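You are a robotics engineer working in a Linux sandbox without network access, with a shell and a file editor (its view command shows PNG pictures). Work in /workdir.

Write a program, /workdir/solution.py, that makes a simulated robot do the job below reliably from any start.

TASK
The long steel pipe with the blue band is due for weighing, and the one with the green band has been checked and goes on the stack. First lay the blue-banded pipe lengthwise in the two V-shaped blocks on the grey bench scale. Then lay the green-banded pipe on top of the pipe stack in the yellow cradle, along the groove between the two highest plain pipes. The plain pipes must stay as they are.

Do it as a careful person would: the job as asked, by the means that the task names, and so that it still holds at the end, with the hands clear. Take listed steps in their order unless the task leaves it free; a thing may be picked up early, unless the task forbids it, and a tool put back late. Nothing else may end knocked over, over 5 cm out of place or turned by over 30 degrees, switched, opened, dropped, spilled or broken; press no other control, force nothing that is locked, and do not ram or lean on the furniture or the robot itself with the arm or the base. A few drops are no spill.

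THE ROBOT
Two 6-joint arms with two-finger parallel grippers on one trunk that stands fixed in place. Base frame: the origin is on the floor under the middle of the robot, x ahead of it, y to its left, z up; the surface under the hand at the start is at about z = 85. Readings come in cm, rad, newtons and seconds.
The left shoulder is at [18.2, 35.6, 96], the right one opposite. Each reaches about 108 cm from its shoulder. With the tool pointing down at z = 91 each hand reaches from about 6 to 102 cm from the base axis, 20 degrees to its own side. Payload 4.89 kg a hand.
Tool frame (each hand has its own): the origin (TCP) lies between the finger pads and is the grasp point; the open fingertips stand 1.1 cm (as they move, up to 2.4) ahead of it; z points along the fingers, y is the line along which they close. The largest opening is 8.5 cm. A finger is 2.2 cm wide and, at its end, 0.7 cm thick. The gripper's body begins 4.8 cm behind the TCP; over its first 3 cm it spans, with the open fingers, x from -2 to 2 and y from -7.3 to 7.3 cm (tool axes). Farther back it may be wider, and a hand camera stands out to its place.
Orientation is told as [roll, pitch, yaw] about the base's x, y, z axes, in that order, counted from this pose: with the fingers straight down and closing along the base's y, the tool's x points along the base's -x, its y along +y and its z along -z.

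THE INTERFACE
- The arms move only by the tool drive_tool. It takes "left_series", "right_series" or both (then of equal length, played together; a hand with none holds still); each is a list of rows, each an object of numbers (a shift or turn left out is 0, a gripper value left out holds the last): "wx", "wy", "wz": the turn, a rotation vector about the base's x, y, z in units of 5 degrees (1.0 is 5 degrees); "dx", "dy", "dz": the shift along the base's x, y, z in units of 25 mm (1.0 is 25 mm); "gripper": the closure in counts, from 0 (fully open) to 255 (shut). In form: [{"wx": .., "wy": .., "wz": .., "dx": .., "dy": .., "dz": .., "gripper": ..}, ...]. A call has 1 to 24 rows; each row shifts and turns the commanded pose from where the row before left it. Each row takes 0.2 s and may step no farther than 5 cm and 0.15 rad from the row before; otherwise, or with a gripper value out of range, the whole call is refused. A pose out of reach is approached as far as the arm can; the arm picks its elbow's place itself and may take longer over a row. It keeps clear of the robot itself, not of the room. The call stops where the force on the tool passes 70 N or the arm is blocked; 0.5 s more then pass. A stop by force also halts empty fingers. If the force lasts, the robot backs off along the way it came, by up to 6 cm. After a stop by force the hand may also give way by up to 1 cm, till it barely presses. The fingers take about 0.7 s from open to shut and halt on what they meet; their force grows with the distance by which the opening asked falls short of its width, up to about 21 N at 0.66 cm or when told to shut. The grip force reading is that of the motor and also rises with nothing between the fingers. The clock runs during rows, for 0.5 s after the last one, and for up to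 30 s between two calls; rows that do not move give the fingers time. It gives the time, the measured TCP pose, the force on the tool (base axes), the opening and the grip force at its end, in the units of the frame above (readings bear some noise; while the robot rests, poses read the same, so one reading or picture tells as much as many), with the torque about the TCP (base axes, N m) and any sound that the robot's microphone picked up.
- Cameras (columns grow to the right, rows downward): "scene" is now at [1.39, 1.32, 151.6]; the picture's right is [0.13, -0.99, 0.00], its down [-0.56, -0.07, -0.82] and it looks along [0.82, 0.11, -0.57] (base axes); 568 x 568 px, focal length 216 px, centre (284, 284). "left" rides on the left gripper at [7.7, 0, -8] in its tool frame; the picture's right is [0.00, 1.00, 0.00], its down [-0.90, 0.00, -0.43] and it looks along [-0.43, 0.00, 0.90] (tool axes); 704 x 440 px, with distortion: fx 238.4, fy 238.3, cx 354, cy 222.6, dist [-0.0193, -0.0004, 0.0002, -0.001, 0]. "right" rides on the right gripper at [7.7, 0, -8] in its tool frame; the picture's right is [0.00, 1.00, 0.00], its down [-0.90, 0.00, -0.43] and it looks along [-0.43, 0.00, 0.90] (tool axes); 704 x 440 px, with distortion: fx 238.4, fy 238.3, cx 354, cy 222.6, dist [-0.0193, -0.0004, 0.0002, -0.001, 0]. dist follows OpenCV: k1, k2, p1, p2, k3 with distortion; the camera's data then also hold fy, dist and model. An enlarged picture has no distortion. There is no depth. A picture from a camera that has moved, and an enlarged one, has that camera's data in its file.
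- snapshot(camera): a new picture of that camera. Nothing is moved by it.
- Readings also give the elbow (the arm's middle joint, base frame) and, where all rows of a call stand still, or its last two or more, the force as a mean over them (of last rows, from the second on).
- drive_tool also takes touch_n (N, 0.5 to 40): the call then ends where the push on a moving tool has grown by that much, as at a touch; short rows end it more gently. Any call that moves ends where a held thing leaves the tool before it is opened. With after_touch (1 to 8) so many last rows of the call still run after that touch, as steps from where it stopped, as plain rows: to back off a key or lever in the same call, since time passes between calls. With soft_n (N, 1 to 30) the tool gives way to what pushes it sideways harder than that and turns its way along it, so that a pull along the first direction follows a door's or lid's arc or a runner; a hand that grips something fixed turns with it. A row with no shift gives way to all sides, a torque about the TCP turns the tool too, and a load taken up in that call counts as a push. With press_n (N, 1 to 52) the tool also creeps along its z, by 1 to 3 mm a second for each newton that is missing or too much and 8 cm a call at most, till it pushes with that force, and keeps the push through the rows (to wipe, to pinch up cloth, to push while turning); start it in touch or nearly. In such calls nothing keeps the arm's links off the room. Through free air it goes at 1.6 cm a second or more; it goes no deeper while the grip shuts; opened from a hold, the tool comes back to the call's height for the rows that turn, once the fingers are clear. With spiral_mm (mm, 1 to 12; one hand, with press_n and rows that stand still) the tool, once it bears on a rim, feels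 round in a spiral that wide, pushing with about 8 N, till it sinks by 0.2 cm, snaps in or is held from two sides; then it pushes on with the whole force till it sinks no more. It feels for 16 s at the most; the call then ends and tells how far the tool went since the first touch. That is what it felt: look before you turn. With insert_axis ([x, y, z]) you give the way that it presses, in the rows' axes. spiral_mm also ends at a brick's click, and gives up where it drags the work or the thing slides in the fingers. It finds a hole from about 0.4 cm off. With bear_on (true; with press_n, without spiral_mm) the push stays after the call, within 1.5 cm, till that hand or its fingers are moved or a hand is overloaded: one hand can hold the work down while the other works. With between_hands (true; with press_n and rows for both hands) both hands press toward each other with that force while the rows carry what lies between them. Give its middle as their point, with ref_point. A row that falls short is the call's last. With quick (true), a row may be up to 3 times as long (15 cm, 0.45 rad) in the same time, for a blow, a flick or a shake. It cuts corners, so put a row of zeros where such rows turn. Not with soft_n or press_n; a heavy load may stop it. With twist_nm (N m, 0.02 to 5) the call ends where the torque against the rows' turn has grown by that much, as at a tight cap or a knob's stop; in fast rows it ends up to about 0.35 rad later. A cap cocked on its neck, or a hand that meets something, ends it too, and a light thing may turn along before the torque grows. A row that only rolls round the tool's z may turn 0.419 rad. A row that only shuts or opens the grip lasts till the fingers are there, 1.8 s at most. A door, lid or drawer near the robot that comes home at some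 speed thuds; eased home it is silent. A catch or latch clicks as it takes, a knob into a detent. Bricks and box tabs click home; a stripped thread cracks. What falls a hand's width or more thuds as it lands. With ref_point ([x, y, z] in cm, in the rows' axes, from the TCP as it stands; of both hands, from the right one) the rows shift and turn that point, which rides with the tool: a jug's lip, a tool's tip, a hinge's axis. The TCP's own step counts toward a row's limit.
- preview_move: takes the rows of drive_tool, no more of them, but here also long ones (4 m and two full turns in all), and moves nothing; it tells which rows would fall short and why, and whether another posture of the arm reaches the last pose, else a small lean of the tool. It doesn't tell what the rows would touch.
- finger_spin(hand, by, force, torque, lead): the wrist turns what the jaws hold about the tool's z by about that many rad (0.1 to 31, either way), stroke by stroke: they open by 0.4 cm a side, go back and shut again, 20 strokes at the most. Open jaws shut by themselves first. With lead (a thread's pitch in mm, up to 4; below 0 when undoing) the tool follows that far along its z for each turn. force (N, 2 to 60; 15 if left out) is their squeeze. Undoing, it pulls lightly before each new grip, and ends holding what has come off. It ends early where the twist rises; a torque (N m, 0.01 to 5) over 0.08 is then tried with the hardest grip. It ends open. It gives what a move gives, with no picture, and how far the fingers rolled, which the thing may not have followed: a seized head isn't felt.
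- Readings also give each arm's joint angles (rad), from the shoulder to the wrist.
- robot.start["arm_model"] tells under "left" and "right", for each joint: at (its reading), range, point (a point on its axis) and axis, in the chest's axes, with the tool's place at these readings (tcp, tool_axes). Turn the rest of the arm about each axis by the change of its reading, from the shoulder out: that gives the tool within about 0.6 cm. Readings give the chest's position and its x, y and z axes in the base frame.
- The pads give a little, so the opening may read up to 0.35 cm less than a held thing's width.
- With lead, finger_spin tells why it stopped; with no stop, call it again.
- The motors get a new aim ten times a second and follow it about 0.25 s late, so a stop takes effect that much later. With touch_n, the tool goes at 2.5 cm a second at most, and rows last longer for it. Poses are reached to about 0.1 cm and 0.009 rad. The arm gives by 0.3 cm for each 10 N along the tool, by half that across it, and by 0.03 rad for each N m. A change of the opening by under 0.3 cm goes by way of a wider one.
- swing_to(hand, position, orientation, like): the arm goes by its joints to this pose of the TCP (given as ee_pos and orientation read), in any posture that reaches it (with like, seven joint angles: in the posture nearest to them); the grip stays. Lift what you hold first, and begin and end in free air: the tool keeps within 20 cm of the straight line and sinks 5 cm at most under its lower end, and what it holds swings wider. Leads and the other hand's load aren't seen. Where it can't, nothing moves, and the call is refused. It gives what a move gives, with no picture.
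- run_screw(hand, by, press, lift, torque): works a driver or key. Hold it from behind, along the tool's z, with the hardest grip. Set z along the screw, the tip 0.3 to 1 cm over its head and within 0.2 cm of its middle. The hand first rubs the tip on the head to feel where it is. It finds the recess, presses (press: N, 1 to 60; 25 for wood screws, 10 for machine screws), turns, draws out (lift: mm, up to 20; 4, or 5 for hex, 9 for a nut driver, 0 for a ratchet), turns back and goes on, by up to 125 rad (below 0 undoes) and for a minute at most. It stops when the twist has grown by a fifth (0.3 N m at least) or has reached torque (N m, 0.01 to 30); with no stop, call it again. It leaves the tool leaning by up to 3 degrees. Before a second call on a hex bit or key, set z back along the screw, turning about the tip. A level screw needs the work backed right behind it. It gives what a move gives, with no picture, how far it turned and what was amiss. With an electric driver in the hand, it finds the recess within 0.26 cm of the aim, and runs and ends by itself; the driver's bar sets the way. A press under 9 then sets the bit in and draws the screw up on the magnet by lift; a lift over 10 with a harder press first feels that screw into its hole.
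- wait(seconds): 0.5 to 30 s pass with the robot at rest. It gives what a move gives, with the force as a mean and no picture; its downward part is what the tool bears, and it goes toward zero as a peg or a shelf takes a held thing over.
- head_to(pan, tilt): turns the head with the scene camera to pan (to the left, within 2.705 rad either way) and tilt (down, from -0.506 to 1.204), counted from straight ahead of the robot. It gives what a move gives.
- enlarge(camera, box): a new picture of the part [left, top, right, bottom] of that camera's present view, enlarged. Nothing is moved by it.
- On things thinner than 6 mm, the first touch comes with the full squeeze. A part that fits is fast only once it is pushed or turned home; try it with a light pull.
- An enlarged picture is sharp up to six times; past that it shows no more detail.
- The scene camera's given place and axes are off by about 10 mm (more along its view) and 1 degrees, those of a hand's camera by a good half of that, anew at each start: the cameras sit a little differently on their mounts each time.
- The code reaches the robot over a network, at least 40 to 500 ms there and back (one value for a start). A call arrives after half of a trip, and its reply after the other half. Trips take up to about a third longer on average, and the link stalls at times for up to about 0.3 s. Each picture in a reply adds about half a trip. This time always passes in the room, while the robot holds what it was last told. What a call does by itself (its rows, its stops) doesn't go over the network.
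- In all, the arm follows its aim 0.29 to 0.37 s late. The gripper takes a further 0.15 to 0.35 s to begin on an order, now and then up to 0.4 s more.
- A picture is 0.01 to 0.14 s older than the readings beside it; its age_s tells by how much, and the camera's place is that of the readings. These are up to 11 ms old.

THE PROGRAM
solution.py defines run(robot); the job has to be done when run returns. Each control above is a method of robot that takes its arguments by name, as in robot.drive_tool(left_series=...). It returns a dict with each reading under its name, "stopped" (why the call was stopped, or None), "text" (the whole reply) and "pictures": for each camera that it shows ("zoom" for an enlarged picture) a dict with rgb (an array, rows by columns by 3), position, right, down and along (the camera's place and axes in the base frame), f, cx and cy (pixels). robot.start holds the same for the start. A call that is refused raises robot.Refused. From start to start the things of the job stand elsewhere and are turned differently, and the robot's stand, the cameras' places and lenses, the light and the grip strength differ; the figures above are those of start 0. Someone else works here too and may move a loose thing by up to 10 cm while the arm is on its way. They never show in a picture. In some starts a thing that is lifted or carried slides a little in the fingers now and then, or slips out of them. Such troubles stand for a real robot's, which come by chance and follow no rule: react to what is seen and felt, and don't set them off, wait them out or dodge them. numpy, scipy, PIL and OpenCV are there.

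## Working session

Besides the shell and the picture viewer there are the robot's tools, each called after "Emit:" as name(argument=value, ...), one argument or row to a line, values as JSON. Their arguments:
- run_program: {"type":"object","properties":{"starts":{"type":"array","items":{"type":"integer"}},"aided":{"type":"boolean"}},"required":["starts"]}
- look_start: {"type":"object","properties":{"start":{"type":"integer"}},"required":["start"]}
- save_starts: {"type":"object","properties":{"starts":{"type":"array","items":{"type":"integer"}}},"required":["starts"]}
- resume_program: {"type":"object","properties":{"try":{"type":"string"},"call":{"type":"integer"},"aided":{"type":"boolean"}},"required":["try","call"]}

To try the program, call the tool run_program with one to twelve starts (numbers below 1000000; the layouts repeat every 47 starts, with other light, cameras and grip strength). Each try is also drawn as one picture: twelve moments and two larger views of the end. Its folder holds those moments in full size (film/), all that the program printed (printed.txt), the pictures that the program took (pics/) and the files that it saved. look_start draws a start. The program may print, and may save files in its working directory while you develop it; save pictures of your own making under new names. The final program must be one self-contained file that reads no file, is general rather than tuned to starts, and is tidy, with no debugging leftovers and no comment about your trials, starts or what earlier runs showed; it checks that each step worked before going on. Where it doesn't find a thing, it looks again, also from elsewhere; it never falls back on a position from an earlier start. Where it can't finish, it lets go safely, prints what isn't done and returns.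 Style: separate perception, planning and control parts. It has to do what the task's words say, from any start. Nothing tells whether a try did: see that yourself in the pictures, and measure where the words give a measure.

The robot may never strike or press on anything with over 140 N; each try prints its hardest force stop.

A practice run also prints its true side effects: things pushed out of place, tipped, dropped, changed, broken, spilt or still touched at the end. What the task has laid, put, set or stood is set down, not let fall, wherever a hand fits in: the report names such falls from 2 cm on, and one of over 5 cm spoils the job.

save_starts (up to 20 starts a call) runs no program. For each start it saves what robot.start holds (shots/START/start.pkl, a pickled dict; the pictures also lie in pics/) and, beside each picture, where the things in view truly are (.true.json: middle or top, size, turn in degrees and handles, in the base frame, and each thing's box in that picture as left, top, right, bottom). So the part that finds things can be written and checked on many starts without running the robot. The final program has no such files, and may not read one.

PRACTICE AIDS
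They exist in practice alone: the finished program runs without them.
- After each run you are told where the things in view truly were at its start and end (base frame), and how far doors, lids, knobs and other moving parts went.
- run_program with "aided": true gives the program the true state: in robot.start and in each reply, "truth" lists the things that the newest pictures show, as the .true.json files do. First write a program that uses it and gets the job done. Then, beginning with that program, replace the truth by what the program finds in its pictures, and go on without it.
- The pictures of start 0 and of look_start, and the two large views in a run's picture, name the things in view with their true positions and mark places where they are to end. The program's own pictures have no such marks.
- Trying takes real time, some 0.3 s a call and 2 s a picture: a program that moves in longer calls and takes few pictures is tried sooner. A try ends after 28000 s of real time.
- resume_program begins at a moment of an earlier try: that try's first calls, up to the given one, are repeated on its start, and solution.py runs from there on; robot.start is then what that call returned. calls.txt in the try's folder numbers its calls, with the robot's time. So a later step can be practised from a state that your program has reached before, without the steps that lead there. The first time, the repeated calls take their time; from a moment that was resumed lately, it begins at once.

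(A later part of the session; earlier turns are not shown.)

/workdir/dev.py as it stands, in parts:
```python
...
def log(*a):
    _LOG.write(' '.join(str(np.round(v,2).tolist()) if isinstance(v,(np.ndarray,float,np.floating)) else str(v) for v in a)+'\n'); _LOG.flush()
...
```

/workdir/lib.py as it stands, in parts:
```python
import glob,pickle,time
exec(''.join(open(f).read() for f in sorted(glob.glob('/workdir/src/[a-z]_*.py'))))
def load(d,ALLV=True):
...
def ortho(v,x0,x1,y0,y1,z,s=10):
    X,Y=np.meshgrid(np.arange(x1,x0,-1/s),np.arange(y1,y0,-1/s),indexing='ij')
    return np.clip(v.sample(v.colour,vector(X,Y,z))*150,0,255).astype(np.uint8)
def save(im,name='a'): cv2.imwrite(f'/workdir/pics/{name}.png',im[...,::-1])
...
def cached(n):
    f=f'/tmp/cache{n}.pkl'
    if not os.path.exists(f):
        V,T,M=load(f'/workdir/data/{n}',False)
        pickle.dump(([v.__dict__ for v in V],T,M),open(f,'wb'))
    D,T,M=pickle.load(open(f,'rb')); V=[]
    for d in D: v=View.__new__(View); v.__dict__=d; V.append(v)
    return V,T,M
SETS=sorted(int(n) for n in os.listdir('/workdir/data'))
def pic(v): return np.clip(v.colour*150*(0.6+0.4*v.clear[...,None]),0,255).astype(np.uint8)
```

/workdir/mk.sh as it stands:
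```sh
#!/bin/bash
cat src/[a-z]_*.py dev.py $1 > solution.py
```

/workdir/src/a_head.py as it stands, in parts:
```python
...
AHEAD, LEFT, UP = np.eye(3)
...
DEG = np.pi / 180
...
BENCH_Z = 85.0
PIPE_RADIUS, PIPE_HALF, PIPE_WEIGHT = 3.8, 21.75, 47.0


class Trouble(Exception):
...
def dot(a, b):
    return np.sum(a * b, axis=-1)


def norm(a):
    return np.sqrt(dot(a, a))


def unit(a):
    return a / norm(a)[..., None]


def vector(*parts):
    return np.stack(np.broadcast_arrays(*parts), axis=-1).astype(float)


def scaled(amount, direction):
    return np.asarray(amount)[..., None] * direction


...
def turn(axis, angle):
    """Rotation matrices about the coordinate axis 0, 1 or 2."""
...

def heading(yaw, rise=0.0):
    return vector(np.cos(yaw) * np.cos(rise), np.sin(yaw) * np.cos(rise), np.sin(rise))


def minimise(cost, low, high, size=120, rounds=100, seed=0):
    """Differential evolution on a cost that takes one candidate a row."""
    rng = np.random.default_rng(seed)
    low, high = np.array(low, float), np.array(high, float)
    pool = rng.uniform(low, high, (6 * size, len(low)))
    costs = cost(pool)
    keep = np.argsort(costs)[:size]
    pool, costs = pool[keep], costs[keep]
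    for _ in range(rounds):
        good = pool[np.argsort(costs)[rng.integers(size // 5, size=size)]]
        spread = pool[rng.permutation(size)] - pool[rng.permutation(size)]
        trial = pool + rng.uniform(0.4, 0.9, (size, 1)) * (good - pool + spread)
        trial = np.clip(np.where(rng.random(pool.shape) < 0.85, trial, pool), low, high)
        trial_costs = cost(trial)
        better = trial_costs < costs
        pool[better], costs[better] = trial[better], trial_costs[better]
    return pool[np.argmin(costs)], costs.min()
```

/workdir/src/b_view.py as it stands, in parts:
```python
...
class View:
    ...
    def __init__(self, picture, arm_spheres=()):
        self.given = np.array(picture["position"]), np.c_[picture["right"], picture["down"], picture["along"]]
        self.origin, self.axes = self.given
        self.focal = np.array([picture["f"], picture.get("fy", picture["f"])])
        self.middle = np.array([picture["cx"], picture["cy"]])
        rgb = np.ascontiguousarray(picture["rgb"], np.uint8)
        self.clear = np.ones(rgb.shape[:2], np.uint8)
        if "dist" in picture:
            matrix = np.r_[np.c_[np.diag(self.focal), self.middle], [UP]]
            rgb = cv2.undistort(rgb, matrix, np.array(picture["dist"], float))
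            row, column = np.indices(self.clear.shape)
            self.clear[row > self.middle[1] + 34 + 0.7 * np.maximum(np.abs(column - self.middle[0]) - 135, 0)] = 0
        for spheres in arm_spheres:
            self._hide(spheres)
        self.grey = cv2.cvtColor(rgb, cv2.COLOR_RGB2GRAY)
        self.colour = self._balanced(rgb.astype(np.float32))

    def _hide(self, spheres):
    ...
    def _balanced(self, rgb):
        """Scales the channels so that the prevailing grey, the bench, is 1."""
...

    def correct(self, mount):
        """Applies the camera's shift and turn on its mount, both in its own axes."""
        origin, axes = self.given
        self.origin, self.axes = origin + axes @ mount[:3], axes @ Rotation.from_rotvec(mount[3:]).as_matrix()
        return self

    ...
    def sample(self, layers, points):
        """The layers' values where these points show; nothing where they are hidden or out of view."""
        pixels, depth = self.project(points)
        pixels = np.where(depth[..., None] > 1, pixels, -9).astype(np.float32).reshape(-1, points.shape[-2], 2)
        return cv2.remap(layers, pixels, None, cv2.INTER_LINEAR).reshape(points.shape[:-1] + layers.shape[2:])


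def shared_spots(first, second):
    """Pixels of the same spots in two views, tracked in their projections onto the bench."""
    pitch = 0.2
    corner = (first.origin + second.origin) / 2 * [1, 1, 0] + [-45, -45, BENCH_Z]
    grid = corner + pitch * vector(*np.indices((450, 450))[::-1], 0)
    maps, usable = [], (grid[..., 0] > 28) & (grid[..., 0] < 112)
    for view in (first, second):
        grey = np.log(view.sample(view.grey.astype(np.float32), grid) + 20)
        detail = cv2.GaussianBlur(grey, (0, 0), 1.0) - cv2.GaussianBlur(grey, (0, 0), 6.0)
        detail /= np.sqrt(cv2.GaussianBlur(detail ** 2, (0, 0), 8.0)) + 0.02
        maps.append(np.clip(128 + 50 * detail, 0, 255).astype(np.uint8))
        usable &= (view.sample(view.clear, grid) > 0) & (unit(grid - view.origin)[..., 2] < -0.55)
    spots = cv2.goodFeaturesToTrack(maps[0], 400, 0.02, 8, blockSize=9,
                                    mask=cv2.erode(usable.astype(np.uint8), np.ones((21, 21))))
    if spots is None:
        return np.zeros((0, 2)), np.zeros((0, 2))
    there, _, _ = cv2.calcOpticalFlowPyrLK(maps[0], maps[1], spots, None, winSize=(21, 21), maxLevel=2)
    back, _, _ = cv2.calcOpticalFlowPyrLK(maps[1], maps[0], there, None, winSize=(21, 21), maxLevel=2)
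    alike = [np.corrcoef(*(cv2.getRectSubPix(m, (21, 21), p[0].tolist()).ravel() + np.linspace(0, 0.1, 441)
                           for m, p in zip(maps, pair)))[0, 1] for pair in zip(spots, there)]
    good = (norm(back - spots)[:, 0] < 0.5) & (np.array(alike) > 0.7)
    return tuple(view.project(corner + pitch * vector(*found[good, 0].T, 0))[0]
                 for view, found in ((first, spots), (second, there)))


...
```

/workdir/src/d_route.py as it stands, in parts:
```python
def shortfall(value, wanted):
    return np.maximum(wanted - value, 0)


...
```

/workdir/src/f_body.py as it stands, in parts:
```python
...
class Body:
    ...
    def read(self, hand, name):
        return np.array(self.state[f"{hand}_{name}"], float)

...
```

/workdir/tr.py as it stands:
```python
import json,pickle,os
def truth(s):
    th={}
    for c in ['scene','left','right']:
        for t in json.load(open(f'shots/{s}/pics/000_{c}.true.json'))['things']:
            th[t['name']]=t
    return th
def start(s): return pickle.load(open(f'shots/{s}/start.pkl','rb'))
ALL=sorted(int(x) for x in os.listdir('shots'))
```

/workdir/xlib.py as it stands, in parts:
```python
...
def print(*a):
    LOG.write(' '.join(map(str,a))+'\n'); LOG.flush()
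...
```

```bash
cd /workdir; python3 -c "
from tr import *
import numpy as np
for s in range(47):
    T=truth(s)
    g=T.get('green-marked steel pipe'); b=T.get('blue-marked steel pipe'); sc=T.get('scale cradle')
    f=lambda t,k: None if t is None else t.get(k)
    print(s,'B',f(b,'centre'),'S',f(sc,'top'),f(sc,'turn'),'G',f(g,'centre'),f(g,'size'),{k:v for k,v in (g or {}).items() if k not in('name','centre','size','box')})
"
```

```text
0 B [75.8, 50.0, 110.9] S [74.0, -37.2, 92.3] None G [79.8, -20.0, 94.4] [7.6, 43.5, 7.6] {'yaw': -90.0, 'tilt': 32, 'foot_top_z': [89.2, 99.7]}
1 B [80.8, 45.0, 110.9] S [88.5, -45.5, 92.3] None G [84.8, -25.0, 94.4] [7.6, 43.5, 7.6] {'yaw': -90.0, 'tilt': 32, 'foot_top_z': [89.2, 99.7]}
2 B [75.8, 45.0, 110.9] S [80.4, -45.5, 92.3] None G [78.8, -25.0, 94.4] [7.6, 43.5, 7.6] {'yaw': 90.0, 'tilt': 10, 'foot_top_z': [90.0, 98.9]}
3 B [75.8, 45.0, 110.9] S [61.7, -45.5, 92.3] None G [79.8, -25.0, 94.4] [7.6, 43.5, 7.6] {'yaw': -90.0, 'tilt': 32, 'foot_top_z': [89.2, 99.7]}
4 B [75.8, 40.0, 110.9] S [74.0, -57.7, 92.3] None G [73.6, -26.6, 90.3] [7.6, 43.5, 7.6] {'yaw': 169.0, 'tilt': 45, 'foot_top_z': [84.2, 96.3]}
5 B [80.8, 45.0, 110.9] S [89.4, -45.5, 92.3] None G [80.6, -25.0, 94.4] [7.6, 43.5, 7.6] {'yaw': -90.0, 'tilt': 36, 'foot_top_z': [89.1, 99.8]}
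6 B [75.8, 40.0, 110.9] S [89.1, -50.5, 92.3] None G [79.8, -30.0, 94.4] [7.6, 43.5, 7.6] {'yaw': -90.0, 'tilt': 32, 'foot_top_z': [89.2, 99.7]}
7 B [80.8, 45.0, 110.9] S [64.5, -45.5, 92.3] None G [83.7, -25.0, 94.4] [7.6, 43.5, 7.6] {'yaw': -90.0, 'tilt': 45, 'foot_top_z': [89.0, 99.8]}
8 B [75.8, 45.0, 110.9] S [83.1, -45.5, 92.3] None G [75.6, -25.0, 94.4] [7.6, 43.5, 7.6] {'yaw': 90.0, 'tilt': 24, 'foot_top_z': [89.4, 99.5]}
9 B [75.8, 40.0, 110.9] S [90.8, -50.6, 92.3] None G [79.8, -33.8, 92.6] [7.6, 43.5, 7.6] {'yaw': -105.0, 'tilt': 20, 'foot_top_z': [84.1, 101.2]}
10 B [75.8, 40.0, 110.9] S [81.3, -50.5, 92.3] None G [58.7, -24.8, 93.5] [7.6, 43.5, 7.6] {'yaw': 56.0, 'tilt': 26, 'foot_top_z': [83.9, 103.1]}
11 B [75.8, 45.0, 110.9] S [63.9, -45.5, 92.3] None G [79.8, -25.0, 94.4] [7.6, 43.5, 7.6] {'yaw': -90.0, 'tilt': 32, 'foot_top_z': [89.2, 99.7]}
12 B [75.8, 40.0, 110.9] S [62.3, -50.5, 92.3] None G [79.8, -30.0, 94.4] [7.6, 43.5, 7.6] {'yaw': -90.0, 'tilt': 32, 'foot_top_z': [89.2, 99.7]}
13 B [80.8, 45.0, 110.9] S [79.0, -52.5, 92.3] None G [79.3, -23.9, 90.4] [7.6, 43.5, 7.6] {'yaw': -20.0, 'tilt': 26, 'foot_top_z': [84.6, 96.2]}
14 B [75.8, 40.0, 110.9] S [63.7, -50.9, 92.3] None G [79.4, -34.5, 92.6] [7.6, 43.5, 7.6] {'yaw': 116.0, 'tilt': 43, 'foot_top_z': [83.9, 101.3]}
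15 B [75.8, 45.0, 110.9] S [87.4, -45.5, 92.3] None G [79.8, -25.0, 94.4] [7.6, 43.5, 7.6] {'yaw': -90.0, 'tilt': 32, 'foot_top_z': [89.2, 99.7]}
16 B [75.8, 40.0, 110.9] S [86.2, -50.5, 92.3] None G [78.0, -28.1, 95.4] [7.6, 43.5, 7.6] {'yaw': 97.0, 'tilt': 35, 'foot_top_z': [88.8, 101.9]}
17 B [75.8, 40.0, 110.9] S [82.6, -50.5, 92.3] None G [79.8, -30.0, 94.4] [7.6, 43.5, 7.6] {'yaw': -90.0, 'tilt': 32, 'foot_top_z': [89.2, 99.7]}
18 B [80.8, 45.0, 110.9] S [62.0, -45.5, 92.3] None G [83.9, -25.0, 94.4] [7.6, 43.5, 7.6] {'yaw': 90.0, 'tilt': 38, 'foot_top_z': [89.1, 99.8]}
19 B [75.8, 45.0, 110.9] S [54.4, -45.5, 92.3] None G [72.4, -25.3, 90.5] [7.6, 43.5, 7.6] {'yaw': 31.0, 'tilt': 86, 'foot_top_z': [85.5, 95.4]}
20 B [75.8, 45.0, 110.9] S [86.8, -45.5, 92.3] None G [79.8, -25.0, 94.4] [7.6, 43.5, 7.6] {'yaw': -90.0, 'tilt': 32, 'foot_top_z': [89.2, 99.7]}
21 B [80.8, 40.0, 110.9] S [67.4, -50.5, 92.3] None G [84.8, -30.0, 94.4] [7.6, 43.5, 7.6] {'yaw': -90.0, 'tilt': 32, 'foot_top_z': [89.2, 99.7]}
22 B [75.8, 45.0, 110.9] S [65.0, -45.5, 92.3] None G [75.9, -25.0, 94.4] [7.6, 43.5, 7.6] {'yaw': 90.0, 'tilt': 32, 'foot_top_z': [89.2, 99.7]}
23 B [75.8, 45.0, 110.9] S [90.9, -45.5, 92.3] None G [79.8, -25.0, 94.4] [7.6, 43.5, 7.6] {'yaw': -90.0, 'tilt': 32, 'foot_top_z': [89.2, 99.7]}
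24 B [75.8, 40.0, 110.9] S [57.8, -50.5, 92.3] None G [79.7, -33.8, 92.6] [7.6, 43.5, 7.6] {'yaw': -98.0, 'tilt': 45, 'foot_top_z': [83.5, 101.8]}
25 B [75.8, 45.0, 110.9] S [65.8, -45.5, 92.3] None G [79.8, -25.0, 94.4] [7.6, 43.5, 7.6] {'yaw': -90.0, 'tilt': 32, 'foot_top_z': [89.2, 99.7]}
26 B [75.8, 45.0, 110.9] S [86.6, -45.5, 92.3] None G [79.8, -25.0, 94.4] [7.6, 43.5, 7.6] {'yaw': -90.0, 'tilt': 32, 'foot_top_z': [89.2, 99.7]}
27 B [75.8, 40.0, 110.9] S [78.2, -50.5, 92.3] None G [78.1, -30.0, 94.4] [7.6, 43.5, 7.6] {'yaw': 90.0, 'tilt': 39, 'foot_top_z': [89.1, 99.8]}
28 B [75.8, 45.0, 110.9] S [78.0, -45.5, 92.3] None G [79.3, -26.5, 95.5] [7.6, 43.5, 7.6] {'yaw': 95.0, 'tilt': 4, 'foot_top_z': [90.3, 100.6]}
29 B [75.8, 40.0, 110.9] S [78.5, -50.5, 92.3] None G [79.8, -30.0, 94.4] [7.6, 43.5, 7.6] {'yaw': -90.0, 'tilt': 32, 'foot_top_z': [89.2, 99.7]}
30 B [75.8, 45.0, 110.9] S [74.0, -50.0, 92.3] None G [79.7, -29.1, 92.7] [7.6, 43.5, 7.6] {'yaw': -110.0, 'tilt': 10, 'foot_top_z': [85.0, 100.3]}
31 B [75.8, 45.0, 110.9] S [54.7, -45.5, 92.3] None G [72.3, -27.4, 90.6] [7.6, 43.5, 7.6] {'yaw': -171.0, 'tilt': 77, 'foot_top_z': [85.1, 96.1]}
32 B [75.8, 50.0, 110.9] S [54.7, -40.5, 92.3] None G [79.8, -20.0, 94.4] [7.6, 43.5, 7.6] {'yaw': -90.0, 'tilt': 32, 'foot_top_z': [89.2, 99.7]}
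33 B [75.8, 50.0, 110.9] S [74.0, -49.0, 92.3] None G [76.3, -20.0, 94.4] [7.6, 43.5, 7.6] {'yaw': -90.0, 'tilt': 15, 'foot_top_z': [89.7, 99.1]}
34 B [80.8, 45.0, 110.9] S [61.8, -45.5, 92.3] None G [84.8, -25.0, 94.4] [7.6, 43.5, 7.6] {'yaw': -90.0, 'tilt': 32, 'foot_top_z': [89.2, 99.7]}
35 B [75.8, 45.0, 110.9] S [74.0, -49.7, 92.3] None G [75.8, -23.0, 95.2] [7.6, 43.5, 7.6] {'yaw': 100.0, 'tilt': 37, 'foot_top_z': [88.9, 101.5]}
36 B [75.8, 45.0, 110.9] S [79.5, -45.5, 92.3] None G [76.6, -25.0, 94.4] [7.6, 43.5, 7.6] {'yaw': -90.0, 'tilt': 33, 'foot_top_z': [89.1, 99.7]}
37 B [75.8, 40.0, 110.9] S [81.2, -50.5, 92.3] None G [79.8, -30.0, 94.4] [7.6, 43.5, 7.6] {'yaw': -90.0, 'tilt': 32, 'foot_top_z': [89.2, 99.7]}
38 B [75.8, 50.0, 110.9] S [87.5, -40.5, 92.3] None G [77.9, -20.0, 94.4] [7.6, 43.5, 7.6] {'yaw': 90.0, 'tilt': 15, 'foot_top_z': [89.7, 99.1]}
39 B [80.8, 40.0, 110.9] S [83.0, -50.5, 92.3] None G [84.9, -30.0, 94.4] [7.6, 43.5, 7.6] {'yaw': -90.0, 'tilt': 37, 'foot_top_z': [89.1, 99.8]}
40 B [75.8, 40.0, 110.9] S [56.4, -51.6, 92.3] None G [79.7, -45.2, 88.8] [7.6, 43.5, 7.6] {'yaw': -108.0, 'tilt': 161, 'foot_top_z': [84.0, 93.7]}
41 B [75.8, 45.0, 110.9] S [79.2, -45.5, 92.3] None G [79.8, -25.0, 94.4] [7.6, 43.5, 7.6] {'yaw': -90.0, 'tilt': 32, 'foot_top_z': [89.2, 99.7]}
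42 B [80.8, 45.0, 110.9] S [84.0, -45.5, 92.3] None G [84.8, -25.0, 94.4] [7.6, 43.5, 7.6] {'yaw': -90.0, 'tilt': 32, 'foot_top_z': [89.2, 99.7]}
43 B [80.8, 50.0, 110.9] S [79.0, -46.2, 92.3] None G [84.8, -20.0, 94.4] [7.6, 43.5, 7.6] {'yaw': -90.0, 'tilt': 32, 'foot_top_z': [89.2, 99.7]}
44 B [75.8, 45.0, 110.9] S [90.0, -45.5, 92.3] None G [76.9, -25.0, 94.4] [7.6, 43.5, 7.6] {'yaw': -90.0, 'tilt': 30, 'foot_top_z': [89.2, 99.6]}
45 B [75.8, 45.0, 110.9] S [74.0, -41.0, 92.3] None G [79.8, -25.0, 94.4] [7.6, 43.5, 7.6] {'yaw': -90.0, 'tilt': 32, 'foot_top_z': [89.2, 99.7]}
46 B [80.8, 40.0, 110.9] S [93.9, -50.6, 92.3] None G [82.9, -33.5, 92.9] [7.6, 43.5, 7.6] {'yaw': 39.0, 'tilt': 73, 'foot_top_z': [84.1, 101.7]}
```

```bash
cd /workdir; cat > t1.py <<'E'
exec(open('lib.py').read())
import sys
V,T,M=cached(int(sys.argv[1]))
ims=[pic(v) for v in V if v.hand!='scene' and v.tag in sys.argv[2].split(',') and v.hand in sys.argv[3]]
while len(ims)%2: ims.append(ims[0]*0)
save(np.vstack([np.hstack(ims[i:i+2]) for i in range(0,len(ims),2)]))
E
python3 t1.py 10 survey leftright
```

```text
(no output)
```

View /workdir/pics/a.png

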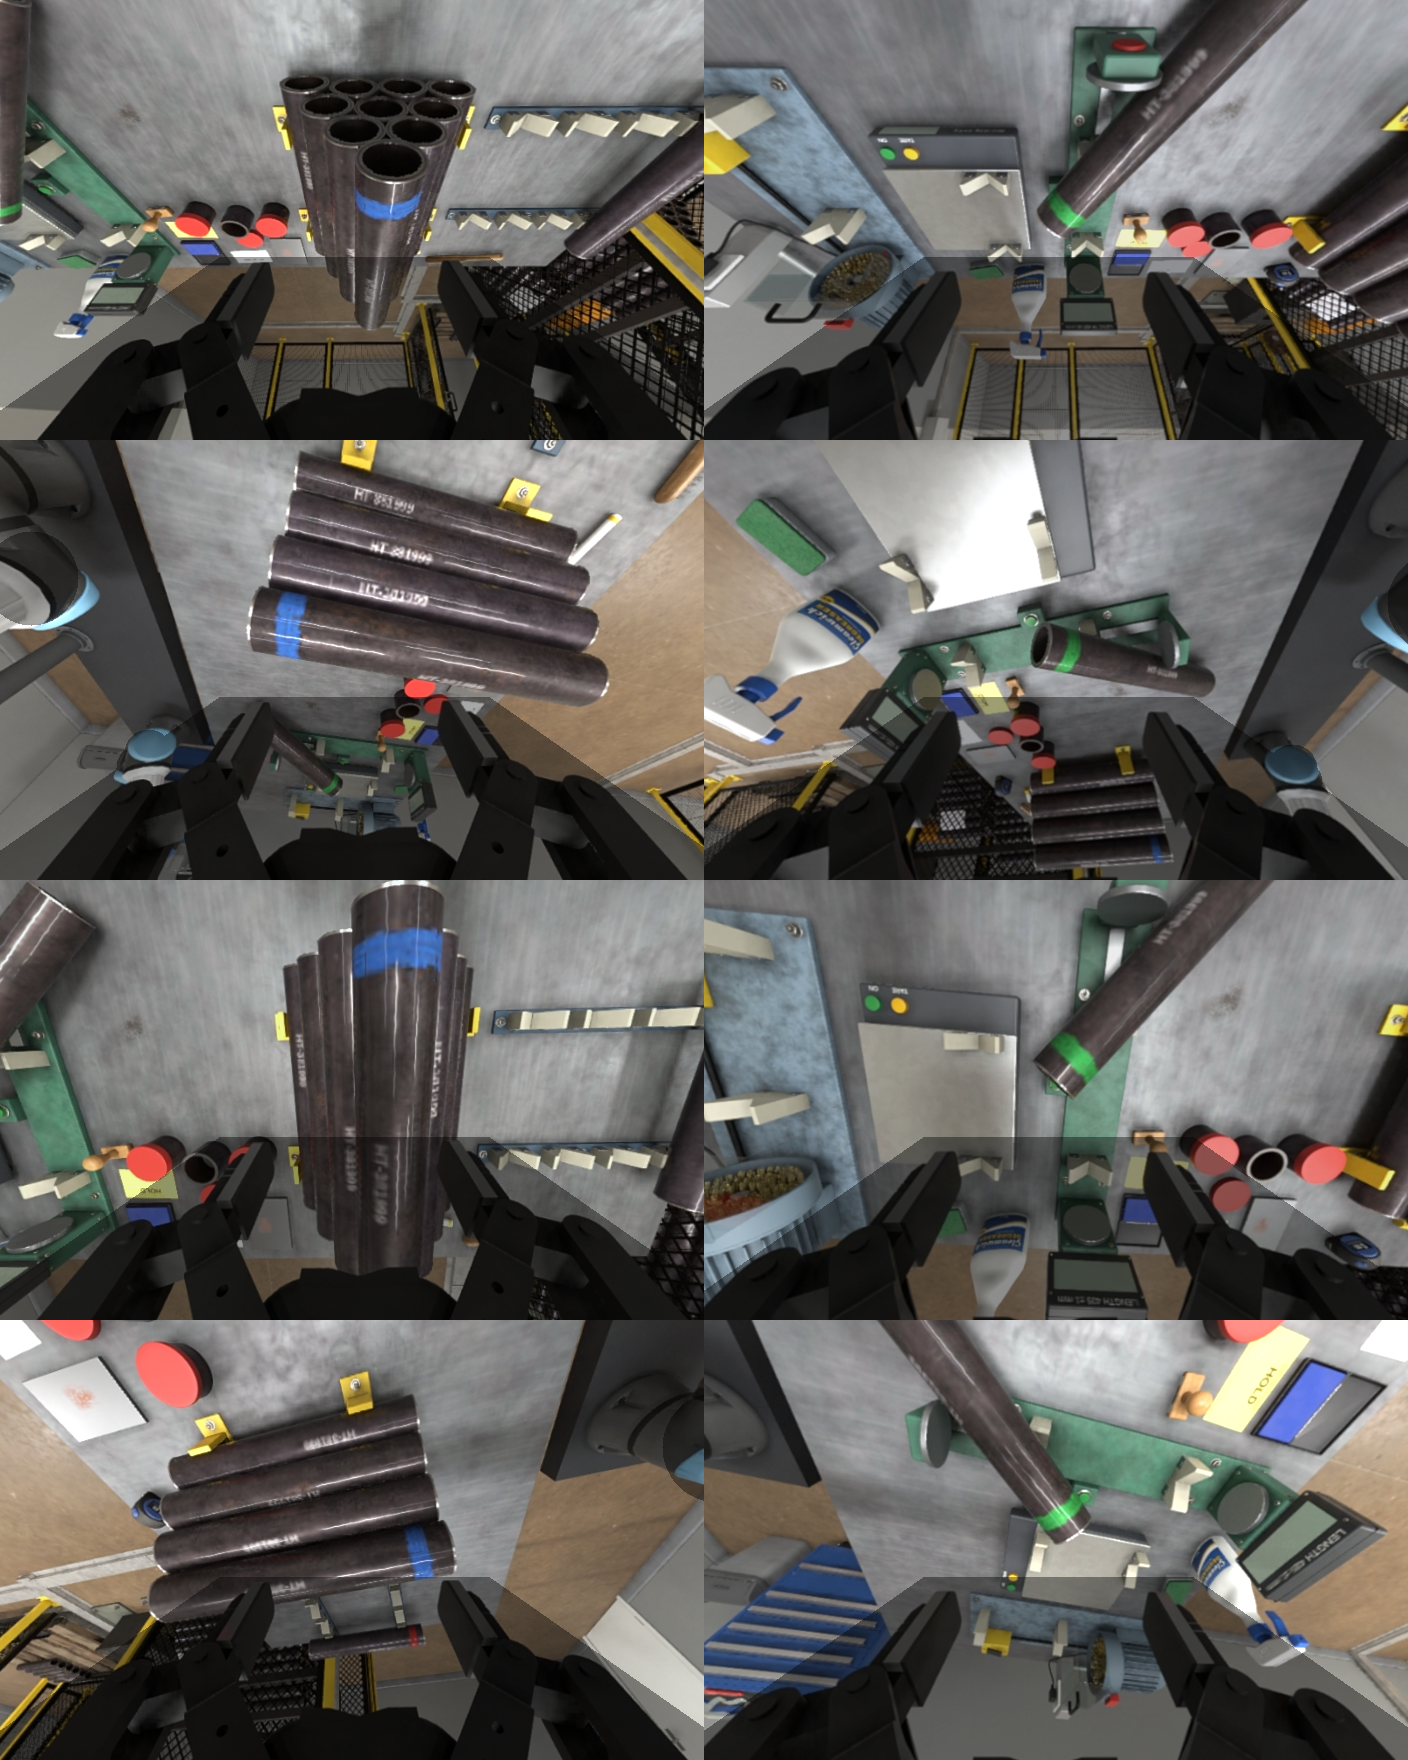

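```bash
cd /workdir; python3 - <<'E'
s=open('src/b_view.py').read()
s=s.replace('''        self.colour = self._balanced(rgb.astype(np.float32))
''','''        self.shade = np.log(self._balanced(rgb.astype(np.float32)) + 0.03)
        self.tones = self._tones()
''')
s=s.replace('''    def correct(self, mount):''','''    def _tones(self):
        """How much each pixel looks like each of the paints and metals that matter."""
        red, green, blue = np.moveaxis(cv2.GaussianBlur(self.shade, (0, 0), 0.7), -1, 0)
        light = (red + green + blue) / 3
        tones = {
            "green": ramp(green - np.maximum(red, blue), 0.2, 0.45),
            "blue": ramp(blue - red, 0.2, 0.5) * ramp(blue - green, 0.1, 0.25),
            "yellow": ramp(np.minimum(red, green) - blue, 0.25, 0.55) * ramp(red - green, 0.55, 0.35),
            "enamel": ramp(green - red, 0.1, 0.22) * ramp(green - blue, 0.0, 0.08),
            "steel": ramp(red - green, -0.01, 0.06) * ramp(red - blue, 0.45, 0.3) * ramp(light, -0.05, -0.4),
            "slate": ramp(red - blue, 0.06, 0.0) * ramp(blue - red, 0.35, 0.25) * ramp(light, 0.0, -0.3),
        }
        return {name: (tone * self.clear).astype(np.float32) for name, tone in tones.items()}

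    def contrast(self, inside, outside):
        """How unlike the picture is on the two sides of supposed edges, from 0 to 1."""
        step = norm(self.sample(self.shade, inside) - self.sample(self.shade, outside))
        return step / (step + 0.4) * self.sample(self.clear, inside) * self.sample(self.clear, outside)

    def correct(self, mount):''')
open('src/b_view.py','w').write(s)
s=open('src/a_head.py').read()
s=s.replace('''def heading(''','''def ramp(value, zero, one):
    return np.clip((value - zero) / (one - zero), 0, 1)


def heading(''')
open('src/a_head.py','w').write(s)
s=open('lib.py').read()
s=s.replace("v.sample(v.colour,","v.sample(np.exp(v.shade),").replace("v.colour","np.exp(v.shade)")
s=s.replace("v.__dict__=d; V.append(v)","v.__dict__=d; v.tones=v._tones(); V.append(v)")
open('lib.py','w').write(s)
E
rm /tmp/cache*.pkl
cat > t1.py <<'E'
exec(open('lib.py').read())
rows=[]
for n in SETS:
    V,T,M=cached(n)
    v=[v for v in V if v.hand=='right'][2 if n%2 else 0]; t=v.tones
    a=np.dstack([t['steel'],t['enamel']*0.5+t['green']*0.5,t['slate']]); b=np.dstack([t['yellow'],np.maximum(t['yellow'],t['green']),t['blue']])
    rows.append(np.hstack([pic(v),(a*255).astype(np.uint8),(b*255).astype(np.uint8)])[:300])
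save(cv2.resize(np.vstack(rows),None,fx=.62,fy=.62,interpolation=cv2.INTER_AREA))
E
time python3 t1.py
```

```text
real	0m23.113s
user	0m22.859s
sys	0m2.364s
```

View /workdir/pics/a.png

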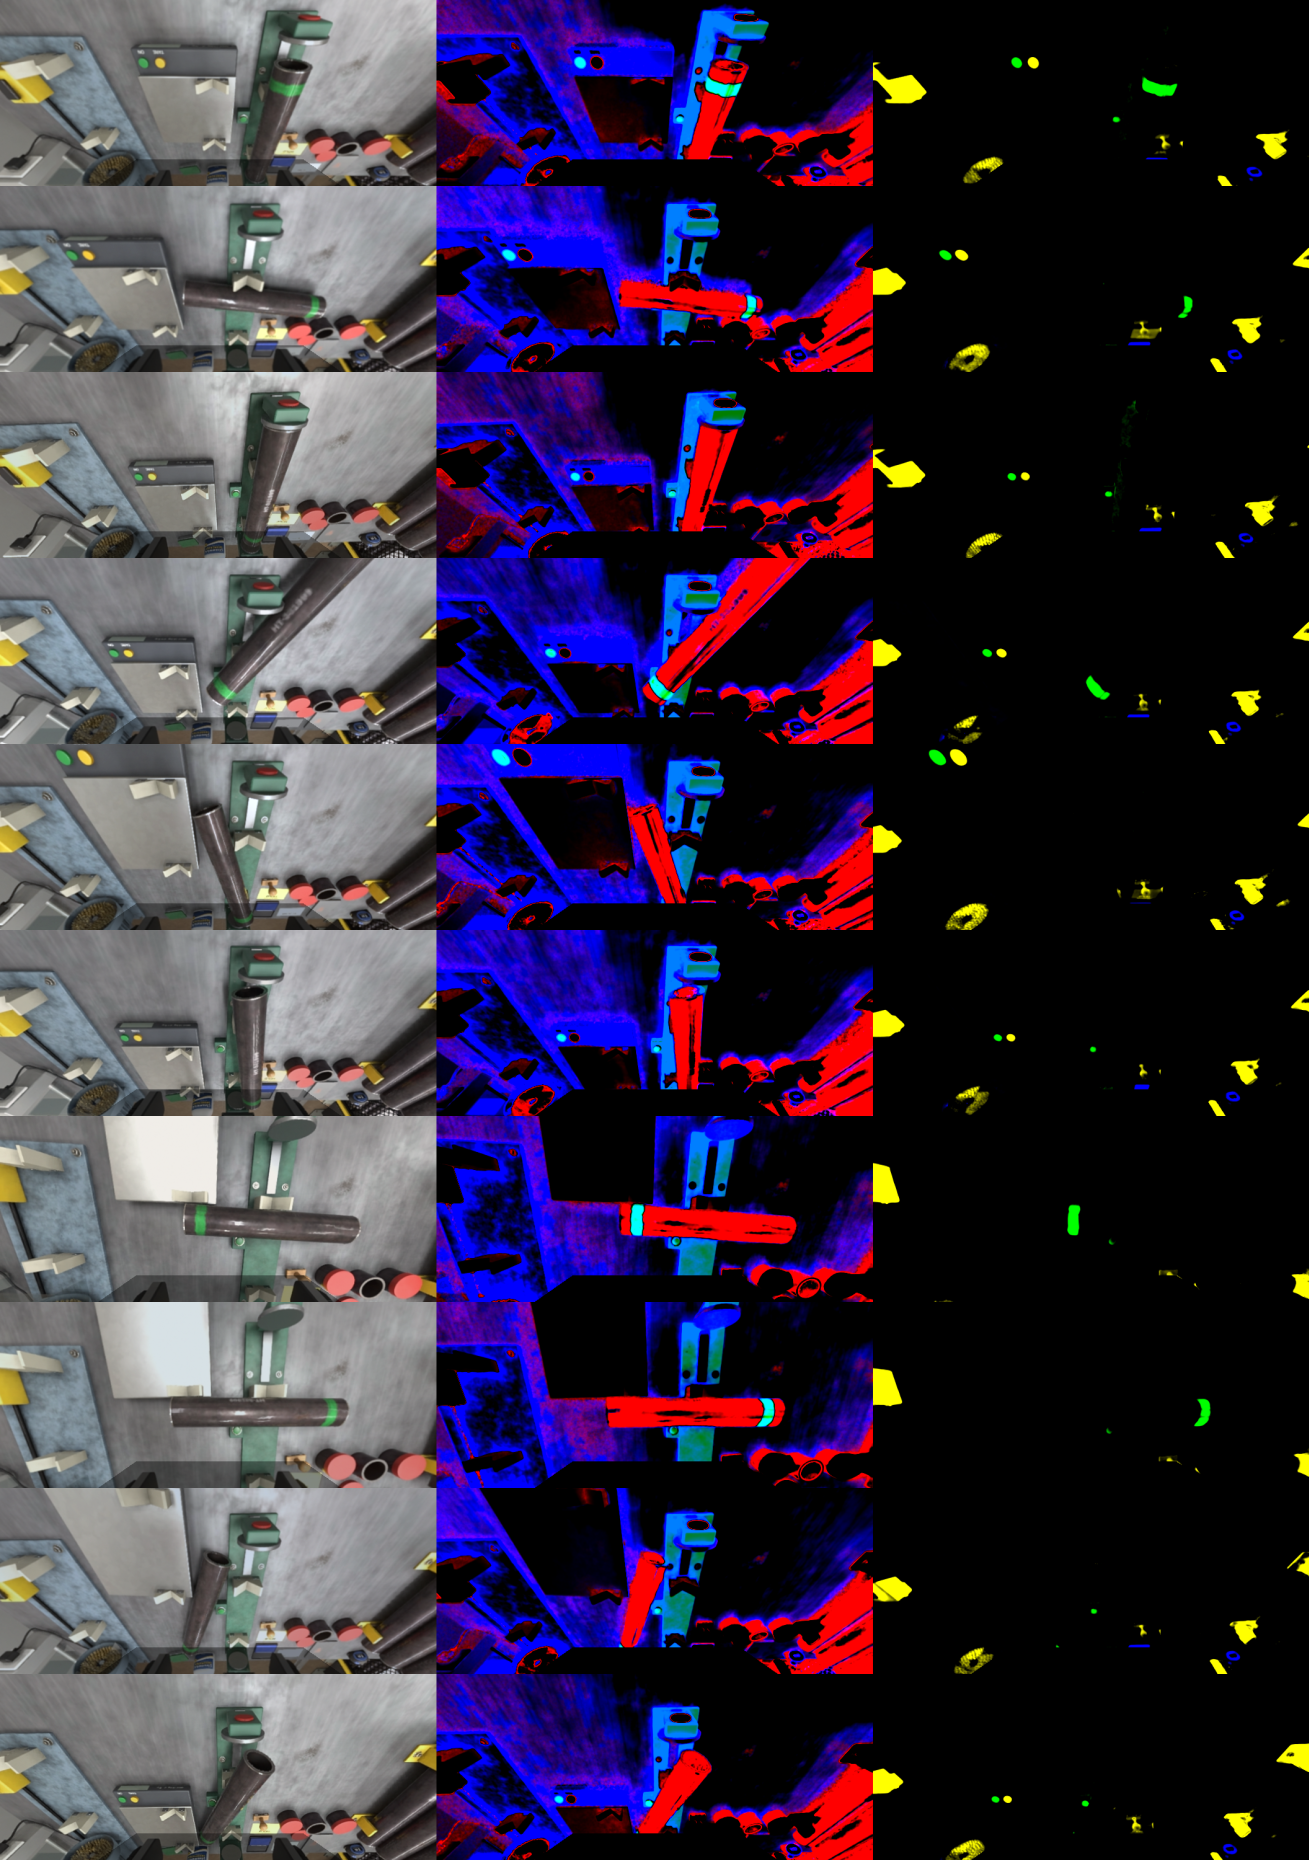

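```bash
cd /workdir; sed -i '/"slate"/d' src/b_view.py
python3 - <<'E'
s=open('src/a_head.py').read()
s=s.replace('''PIPE_RADIUS, PIPE_HALF, PIPE_WEIGHT = 3.8, 21.75, 47.0
''','''PIPE_RADIUS, PIPE_HALF, PIPE_WEIGHT = 3.8, 21.75, 47.0
BAND_STATION, BAND_HALF = 17.7, 1.2
''')
s=s.replace('''def minimise(''','''def grid(*spans):
    return vector(*np.meshgrid(*spans, indexing="ij")).reshape(-1, len(spans))


@dataclass
class Pipe:
    """One pipe pose, or an array of them. A station is a distance from the centre along the axis."""
    centre: np.ndarray
    axis: np.ndarray

    def at(self, station):
        return self.centre + scaled(station, self.axis)

    def line(self, stations):
        return self.centre[..., None, :] + scaled(stations, self.axis[..., None, :])

    def frame(self):
        side = unit(np.cross(UP, self.axis))
        return np.stack([self.axis, side, np.cross(self.axis, side)], axis=-1)

    def facing(self, direction):
        return Pipe(self.centre, self.axis if self.axis @ direction >= 0 else -self.axis)


@dataclass
class Frame:
    """Where a fixture stands on the bench, and how it is turned."""
    origin: np.ndarray
    yaw: float

    def world(self, points):
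        return self.origin + np.asarray(points, float) @ turn(2, self.yaw).T

    def local(self, points):
        return (points - self.origin) @ turn(2, self.yaw)

    def boxes(self, extents):
        return [(self.origin, self.yaw, extent) for extent in extents]


def minimise(''')
open('src/a_head.py','w').write(s)
E
cat > src/bb_find.py <<'E'


def peaks(places, scores, count, apart):
    """The best places, each some way from the others."""
    found = []
    while len(found) < count and scores.max() > 0:
        found.append(places[np.argmax(scores)])
        scores = np.where(norm(places - found[-1]) < apart, 0, scores)
    return found


def pipe_match(view, pipe, colour):
    """How well pipe poses, band ahead, agree with a view: for the band, the steel and the outline."""
    side, top = (pipe.frame()[:, None, :, i] for i in (1, 2))
    axis = pipe.axis[:, None]
    offset = (view.origin - pipe.centre)[:, None]
    bearing = np.arctan2(dot(offset, top), dot(offset, side))
    horizon = np.arccos(PIPE_RADIUS / np.maximum(np.hypot(dot(offset, top), dot(offset, side)), 5))

    def skin(stations, shares, radius=PIPE_RADIUS):
        stations, shares = grid(stations, shares).T
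        angle = bearing + shares * horizon
        return pipe.line(stations) + radius * (scaled(np.cos(angle), side) + scaled(np.sin(angle), top))

    def tone(name, stations):
        return view.sample(view.tones[name], skin(stations, [-0.75, -0.4, 0, 0.4, 0.75])).mean(-1)

    band = tone(colour, BAND_STATION + np.array([-0.8, 0, 0.8])) - tone(colour, BAND_STATION + np.array([-1.7, 1.7]))
    steel = tone("steel", np.r_[np.linspace(-21, 15, 8), 20.5])
    flanks = [skin(np.linspace(-20, 20, 11), [-1, 1], PIPE_RADIUS + step) for step in (-0.3, 0.3)]
    outline = view.contrast(*flanks).mean(-1)
    for sign in (-1, 1):
        open_end = sign * dot(offset, axis) > PIPE_HALF
        rim = skin([sign * PIPE_HALF], np.linspace(-0.7, 0.7, 5))
        rim = np.where(open_end[..., None], 2 * pipe.line([sign * PIPE_HALF]) - rim, rim)
        outwards = 0.35 * unit(rim - pipe.line([sign * (PIPE_HALF - 30)]) * 0 - np.where(
            open_end[..., None], pipe.line([sign * PIPE_HALF]) - sign * 4 * axis, rim - sign * axis))
        outline += 0.2 * view.contrast(rim - outwards, rim + outwards).mean(-1)
    return vector(band, steel, outline)


def find_pipe(views, colour, near=None):
    """The pipe with this band, its axis pointing to the band; None unless two views show it well."""
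    def pipes(rows):
        axis = heading(rows[:, 3], rows[:, 4])
        return Pipe(rows[:, :3] - BAND_STATION * axis, axis)

    def cost(rows):
        pipe = pipes(rows)
        sunk = shortfall(pipe.centre[:, 2] - PIPE_HALF * np.abs(pipe.axis[:, 2]), BENCH_Z + PIPE_RADIUS - 0.8)
        return sunk - sum(pipe_match(view, pipe, colour) for view in views) @ [0.8, 0.7, 2.0]

    spots = grid(np.arange(20, 120, 2.0), np.arange(-80, 80, 2.0), np.arange(89, 116, 2.0))
    if near is not None:
        spots = spots[norm(spots - near.centre) < PIPE_HALF + 12]
    votes = sum(view.sample(cv2.blur(view.tones[colour], (9, 9)),
                            (spots + PIPE_RADIUS * unit(view.origin - spots))[:, None])[:, 0] for view in views)
    reach = np.array([5, 5, 5, np.pi, 0.4])
    fits = [minimise(cost, np.r_[seed, 0, 0] - reach, np.r_[seed, 0, 0] + reach, size=40, rounds=25)
            for seed in peaks(spots, votes, 3, 7.0)]
    if not fits:
        return None
    best, reach = min(fits, key=lambda fit: fit[1])[0], np.array([2, 2, 2, 0.15, 0.15])
    pipe = pipes(minimise(cost, best - reach, best + reach, size=40, rounds=40)[0][None])
    band, steel, outline = np.concatenate([pipe_match(view, pipe, colour) for view in views]).T
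    find_pipe.last = band, steel, outline
    if np.sort(band)[-1] < 0.4 or np.sort(steel)[-2] < 0.4 or np.sort(outline)[-2] < 0.25:
        return None
    return Pipe(pipe.centre[0], pipe.axis[0])


class Pattern:
    """A fixture's looks in its own frame: patches of some paint, and straight edges."""

    def __init__(self, patches, edges):
        self.patches = [(tone, weight, np.array(points, float)) for tone, weight, points in patches]
        points = np.concatenate([np.linspace(first, last, 8)[1:-1] for first, last in edges])
        across = np.repeat([0.3 * unit(np.cross(UP, np.subtract(last, first))) for first, last in edges], 6, axis=0)
        self.edges = points - across, points + across

    def match(self, view, rows, blur=1):
        """The agreement of the paint and, in a sharp view, of the edges at rows of x, y and yaw."""
        def placed(points):
            return rows[:, None] * [1, 1, 0] + points @ turn(2, -rows[:, 2])

        paint = sum(weight * view.sample(cv2.blur(view.tones[tone], (blur, blur)) if blur > 1 else view.tones[tone],
                                         placed(points)).mean(-1) for tone, weight, points in self.patches)
        return vector(paint, view.contrast(*map(placed, self.edges)).mean(-1) if blur == 1 else 0)

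    def find(self, views, xs, ys, least):
        places = grid(np.arange(*xs, 1.25), np.arange(*ys, 1.25), np.linspace(-0.36, 0.36, 9))
        votes = np.concatenate([sum(self.match(view, part, 5)[:, 0] for view in views)
                                for part in np.array_split(places, 4)])
        reach = np.array([2.5, 2.5, 0.15])
        fits = [minimise(lambda rows: -sum(self.match(view, rows) for view in views) @ [1.0, 2.0],
                         seed - reach, seed + reach, size=30, rounds=25) for seed in peaks(places, votes, 2, 4.0)]
        if not fits:
            return None
        best = min(fits, key=lambda fit: fit[1])[0]
        paint, edges = np.concatenate([self.match(view, best[None]) for view in views]).T
        self.last = paint, edges
        return Frame(best * [1, 1, 0], best[2]) if paint.max() > least and edges.max() > 0.15 else None


def outline(x0, x1, y0, y1, z):
    corners = [(x0, y0, z), (x1, y0, z), (x1, y1, z), (x0, y1, z)]
    return list(zip(corners, corners[1:] + corners[:1]))


def disc(x, y, z, radius):
    return np.array([x, y, z]) + radius * heading(np.arange(6) * np.pi / 3)


SCALE_LOOKS = Pattern(
    patches=[("yellow", 0.5, disc(-14.5, -12.5, 89.8, 0.9)), ("yellow", -0.5, disc(-14.5, -12.5, 89.8, 1.9)),
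             ("green", 0.5, disc(-14.5, -16.5, 89.8, 0.9)), ("green", -0.5, disc(-14.5, -16.5, 89.8, 1.9))],
    edges=outline(-11.5, 13.5, -19, 6, 90.2))
GAUGE_LOOKS = Pattern(
    patches=[("enamel", 1.0, grid(np.linspace(-24, 30, 7), [-4.3, 4.3], [87])),
             ("enamel", -0.7, grid([-24, -16, -8, 12, 20, 28], [-7.5, 7.5], [86])),
             ("green", 0.4, disc(1.5, -7.5, 88.5, 0.4))],
    edges=outline(-25, 33, -5.3, 5.3, 87))
CRADLE_LOOKS = Pattern(
    patches=[("yellow", 1.0, grid([-15.7, -12.3, 12.3, 15.7], [-18.7, -17.2, 17.2, 18.7], [85.5])),
             ("yellow", -1.0, grid([-17.5, -10.5, 10.5, 17.5], [-18.7, 18.7], [85.5]))],
    edges=[edge for x in (-14, 14) for y in (-1, 1) for edge in outline(x - 2.5, x + 2.5, 16.8 * y, 19.5 * y, 85.5)[1:]])
E
cat > t2.py <<'E'
exec(open('lib.py').read())
np.set_printoptions(precision=2,suppress=True,linewidth=170)
import sys
for n in SETS:
    V,T,M=cached(n); out=[n]
    for col,hand in(('blue','left'),('green','right')):
        vs=[v for v in V if v.hand==hand and v.tag=='survey']; t0=time.time()
        p=find_pipe(vs,col); t=T[col+'-marked steel pipe']
        if p is None: print(n,col,None,find_pipe.last); continue
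        print(n,col,p.centre-t['centre'],'yaw %.1f rise %.1f'%((np.arctan2(p.axis[1],p.axis[0])/DEG-t['yaw']-90+90)%180-90,np.arcsin(p.axis[2])/DEG),*[np.sort(x)[-2:] for x in find_pipe.last],'%.1fs'%(time.time()-t0))
    st=np.array(T['pipe stack top']['top'])*[1,1,0]; sc=np.array(T['scale cradle']['top'])*[1,1,0]
    for name,P,hand,xs,ys,ref,ry in(('scale',SCALE_LOOKS,'right',(40,110),(-75,-15),sc,T['scale cradle']['yaw']+90),('gauge',GAUGE_LOOKS,'right',(55,105),(-50,0),st-[0,70,0],0),('cradle',CRADLE_LOOKS,'left',(55,105),(20,70),st,0)):
        vs=[v for v in V if v.hand==hand and v.tag=='survey']; t0=time.time()
        f=P.find(vs,xs,ys,0.3)
        print(n,name,None if f is None else ((f.origin-ref)[:2],round(f.yaw/DEG-ry,1)),*[np.sort(x)[-2:] for x in P.last],'%.1fs'%(time.time()-t0))
E
python3 t2.py
```

```text
Traceback (most recent call last):
  File "/workdir/t2.py", line 8, in <module>
    p=find_pipe(vs,col); t=T[col+'-marked steel pipe']
      ^^^^^^^^^
NameError: name 'find_pipe' is not defined
```

```bash
cd /workdir/src; mv a_head.py 10_head.py; mv b_view.py 20_view.py; mv bb_find.py 25_find.py; mv c_arm.py 30_arm.py; mv d_route.py 35_route.py; mv f_body.py 60_body.py; cd ..
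sed -i 's#src/\[a-z\]_\*.py#src/[0-9]*.py#' mk.sh lib.py
python3 - <<'E'
s=open('src/25_find.py').read()
a=s.index("        outwards = "); b=s.index("        outline += 0.2")
s=s[:a]+'''        sight = unit(rim - view.origin)
        outwards = 0.3 * unit(axis - scaled(dot(axis, sight), sight))
'''+s[b:]
open('src/25_find.py','w').write(s)
E
python3 t2.py
```

```text
Traceback (most recent call last):
  File "/workdir/t2.py", line 8, in <module>
    p=find_pipe(vs,col); t=T[col+'-marked steel pipe']
  File "<string>", line 334, in find_pipe
  File "<string>", line 334, in <genexpr>
  File "<string>", line 226, in sample
cv2.error: OpenCV(4.12.0) /io/opencv/modules/imgproc/src/imgwarp.cpp:1713: error: (-215:Assertion failed) dst.cols < SHRT_MAX && dst.rows < SHRT_MAX && src.cols < SHRT_MAX && src.rows < SHRT_MAX in function 'remap'
```

```bash
cd /workdir; python3 - <<'E'
s=open('src/20_view.py').read()
a=s.index("        pixels = np.where(depth[..., None] > 1"); b=s.index("def shared_spots")
s=s[:a]+'''        pixels = np.where(depth[..., None] > 1, pixels, -9).astype(np.float32)
        sheet = np.resize(pixels, (depth.size // 256 + 1, 256, 2))
        values = cv2.remap(layers, sheet, None, cv2.INTER_LINEAR).reshape((-1,) + layers.shape[2:])
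        return values[:depth.size].reshape(depth.shape + layers.shape[2:])


'''+s[b:]
open('src/20_view.py','w').write(s)
s=open('src/25_find.py').read()
s=s.replace('''    votes = sum(view.sample(cv2.blur(view.tones[colour], (9, 9)),
                            (spots + PIPE_RADIUS * unit(view.origin - spots))[:, None])[:, 0] for view in views)''','''    votes = sum(view.sample(cv2.blur(view.tones[colour], (9, 9)), spots) for view in views)''')
open('src/25_find.py','w').write(s)
E
python3 t2.py
```

```text
0 blue None (array([ 0.  ,  0.  , -0.01,  0.  ]), array([0.97, 0.88, 0.69, 0.84]), array([0.8 , 0.51, 0.65, 0.54]))
0 green [ 0.01 -0.06  0.27] yaw 0.1 rise -0.8 [0.94 0.97] [0.56 0.78] [0.6  0.96] 0.8s
0 scale (array([-0.31,  0.29]), np.float64(1.7)) [0.88 0.96] [0.51 0.56] 0.2s
0 gauge (array([ 0.01, -0.57]), np.float64(0.1)) [0.79 0.89] [0.26 0.38] 0.2s
0 cradle (array([0.32, 0.06]), np.float64(-0.6)) [0.5 0.5] [0.45 0.48] 0.2s
4 blue [-3.27  0.92 -9.08] yaw 2.7 rise 22.5 [0.61 0.83] [0.84 0.86] [0.61 0.63] 0.8s
4 green [ 0.03  0.29 -0.39] yaw 1.6 rise -2.1 [0.63 0.86] [0.8  0.85] [0.77 0.92] 0.7sTraceback (most recent call last):
  File "/workdir/t2.py", line 11, in <module>
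    st=np.array(T['pipe stack top']['top'])*[1,1,0]; sc=np.array(T['scale cradle']['top'])*[1,1,0]
                ~^^^^^^^^^^^^^^^^^^
KeyError: 'pipe stack top'
```

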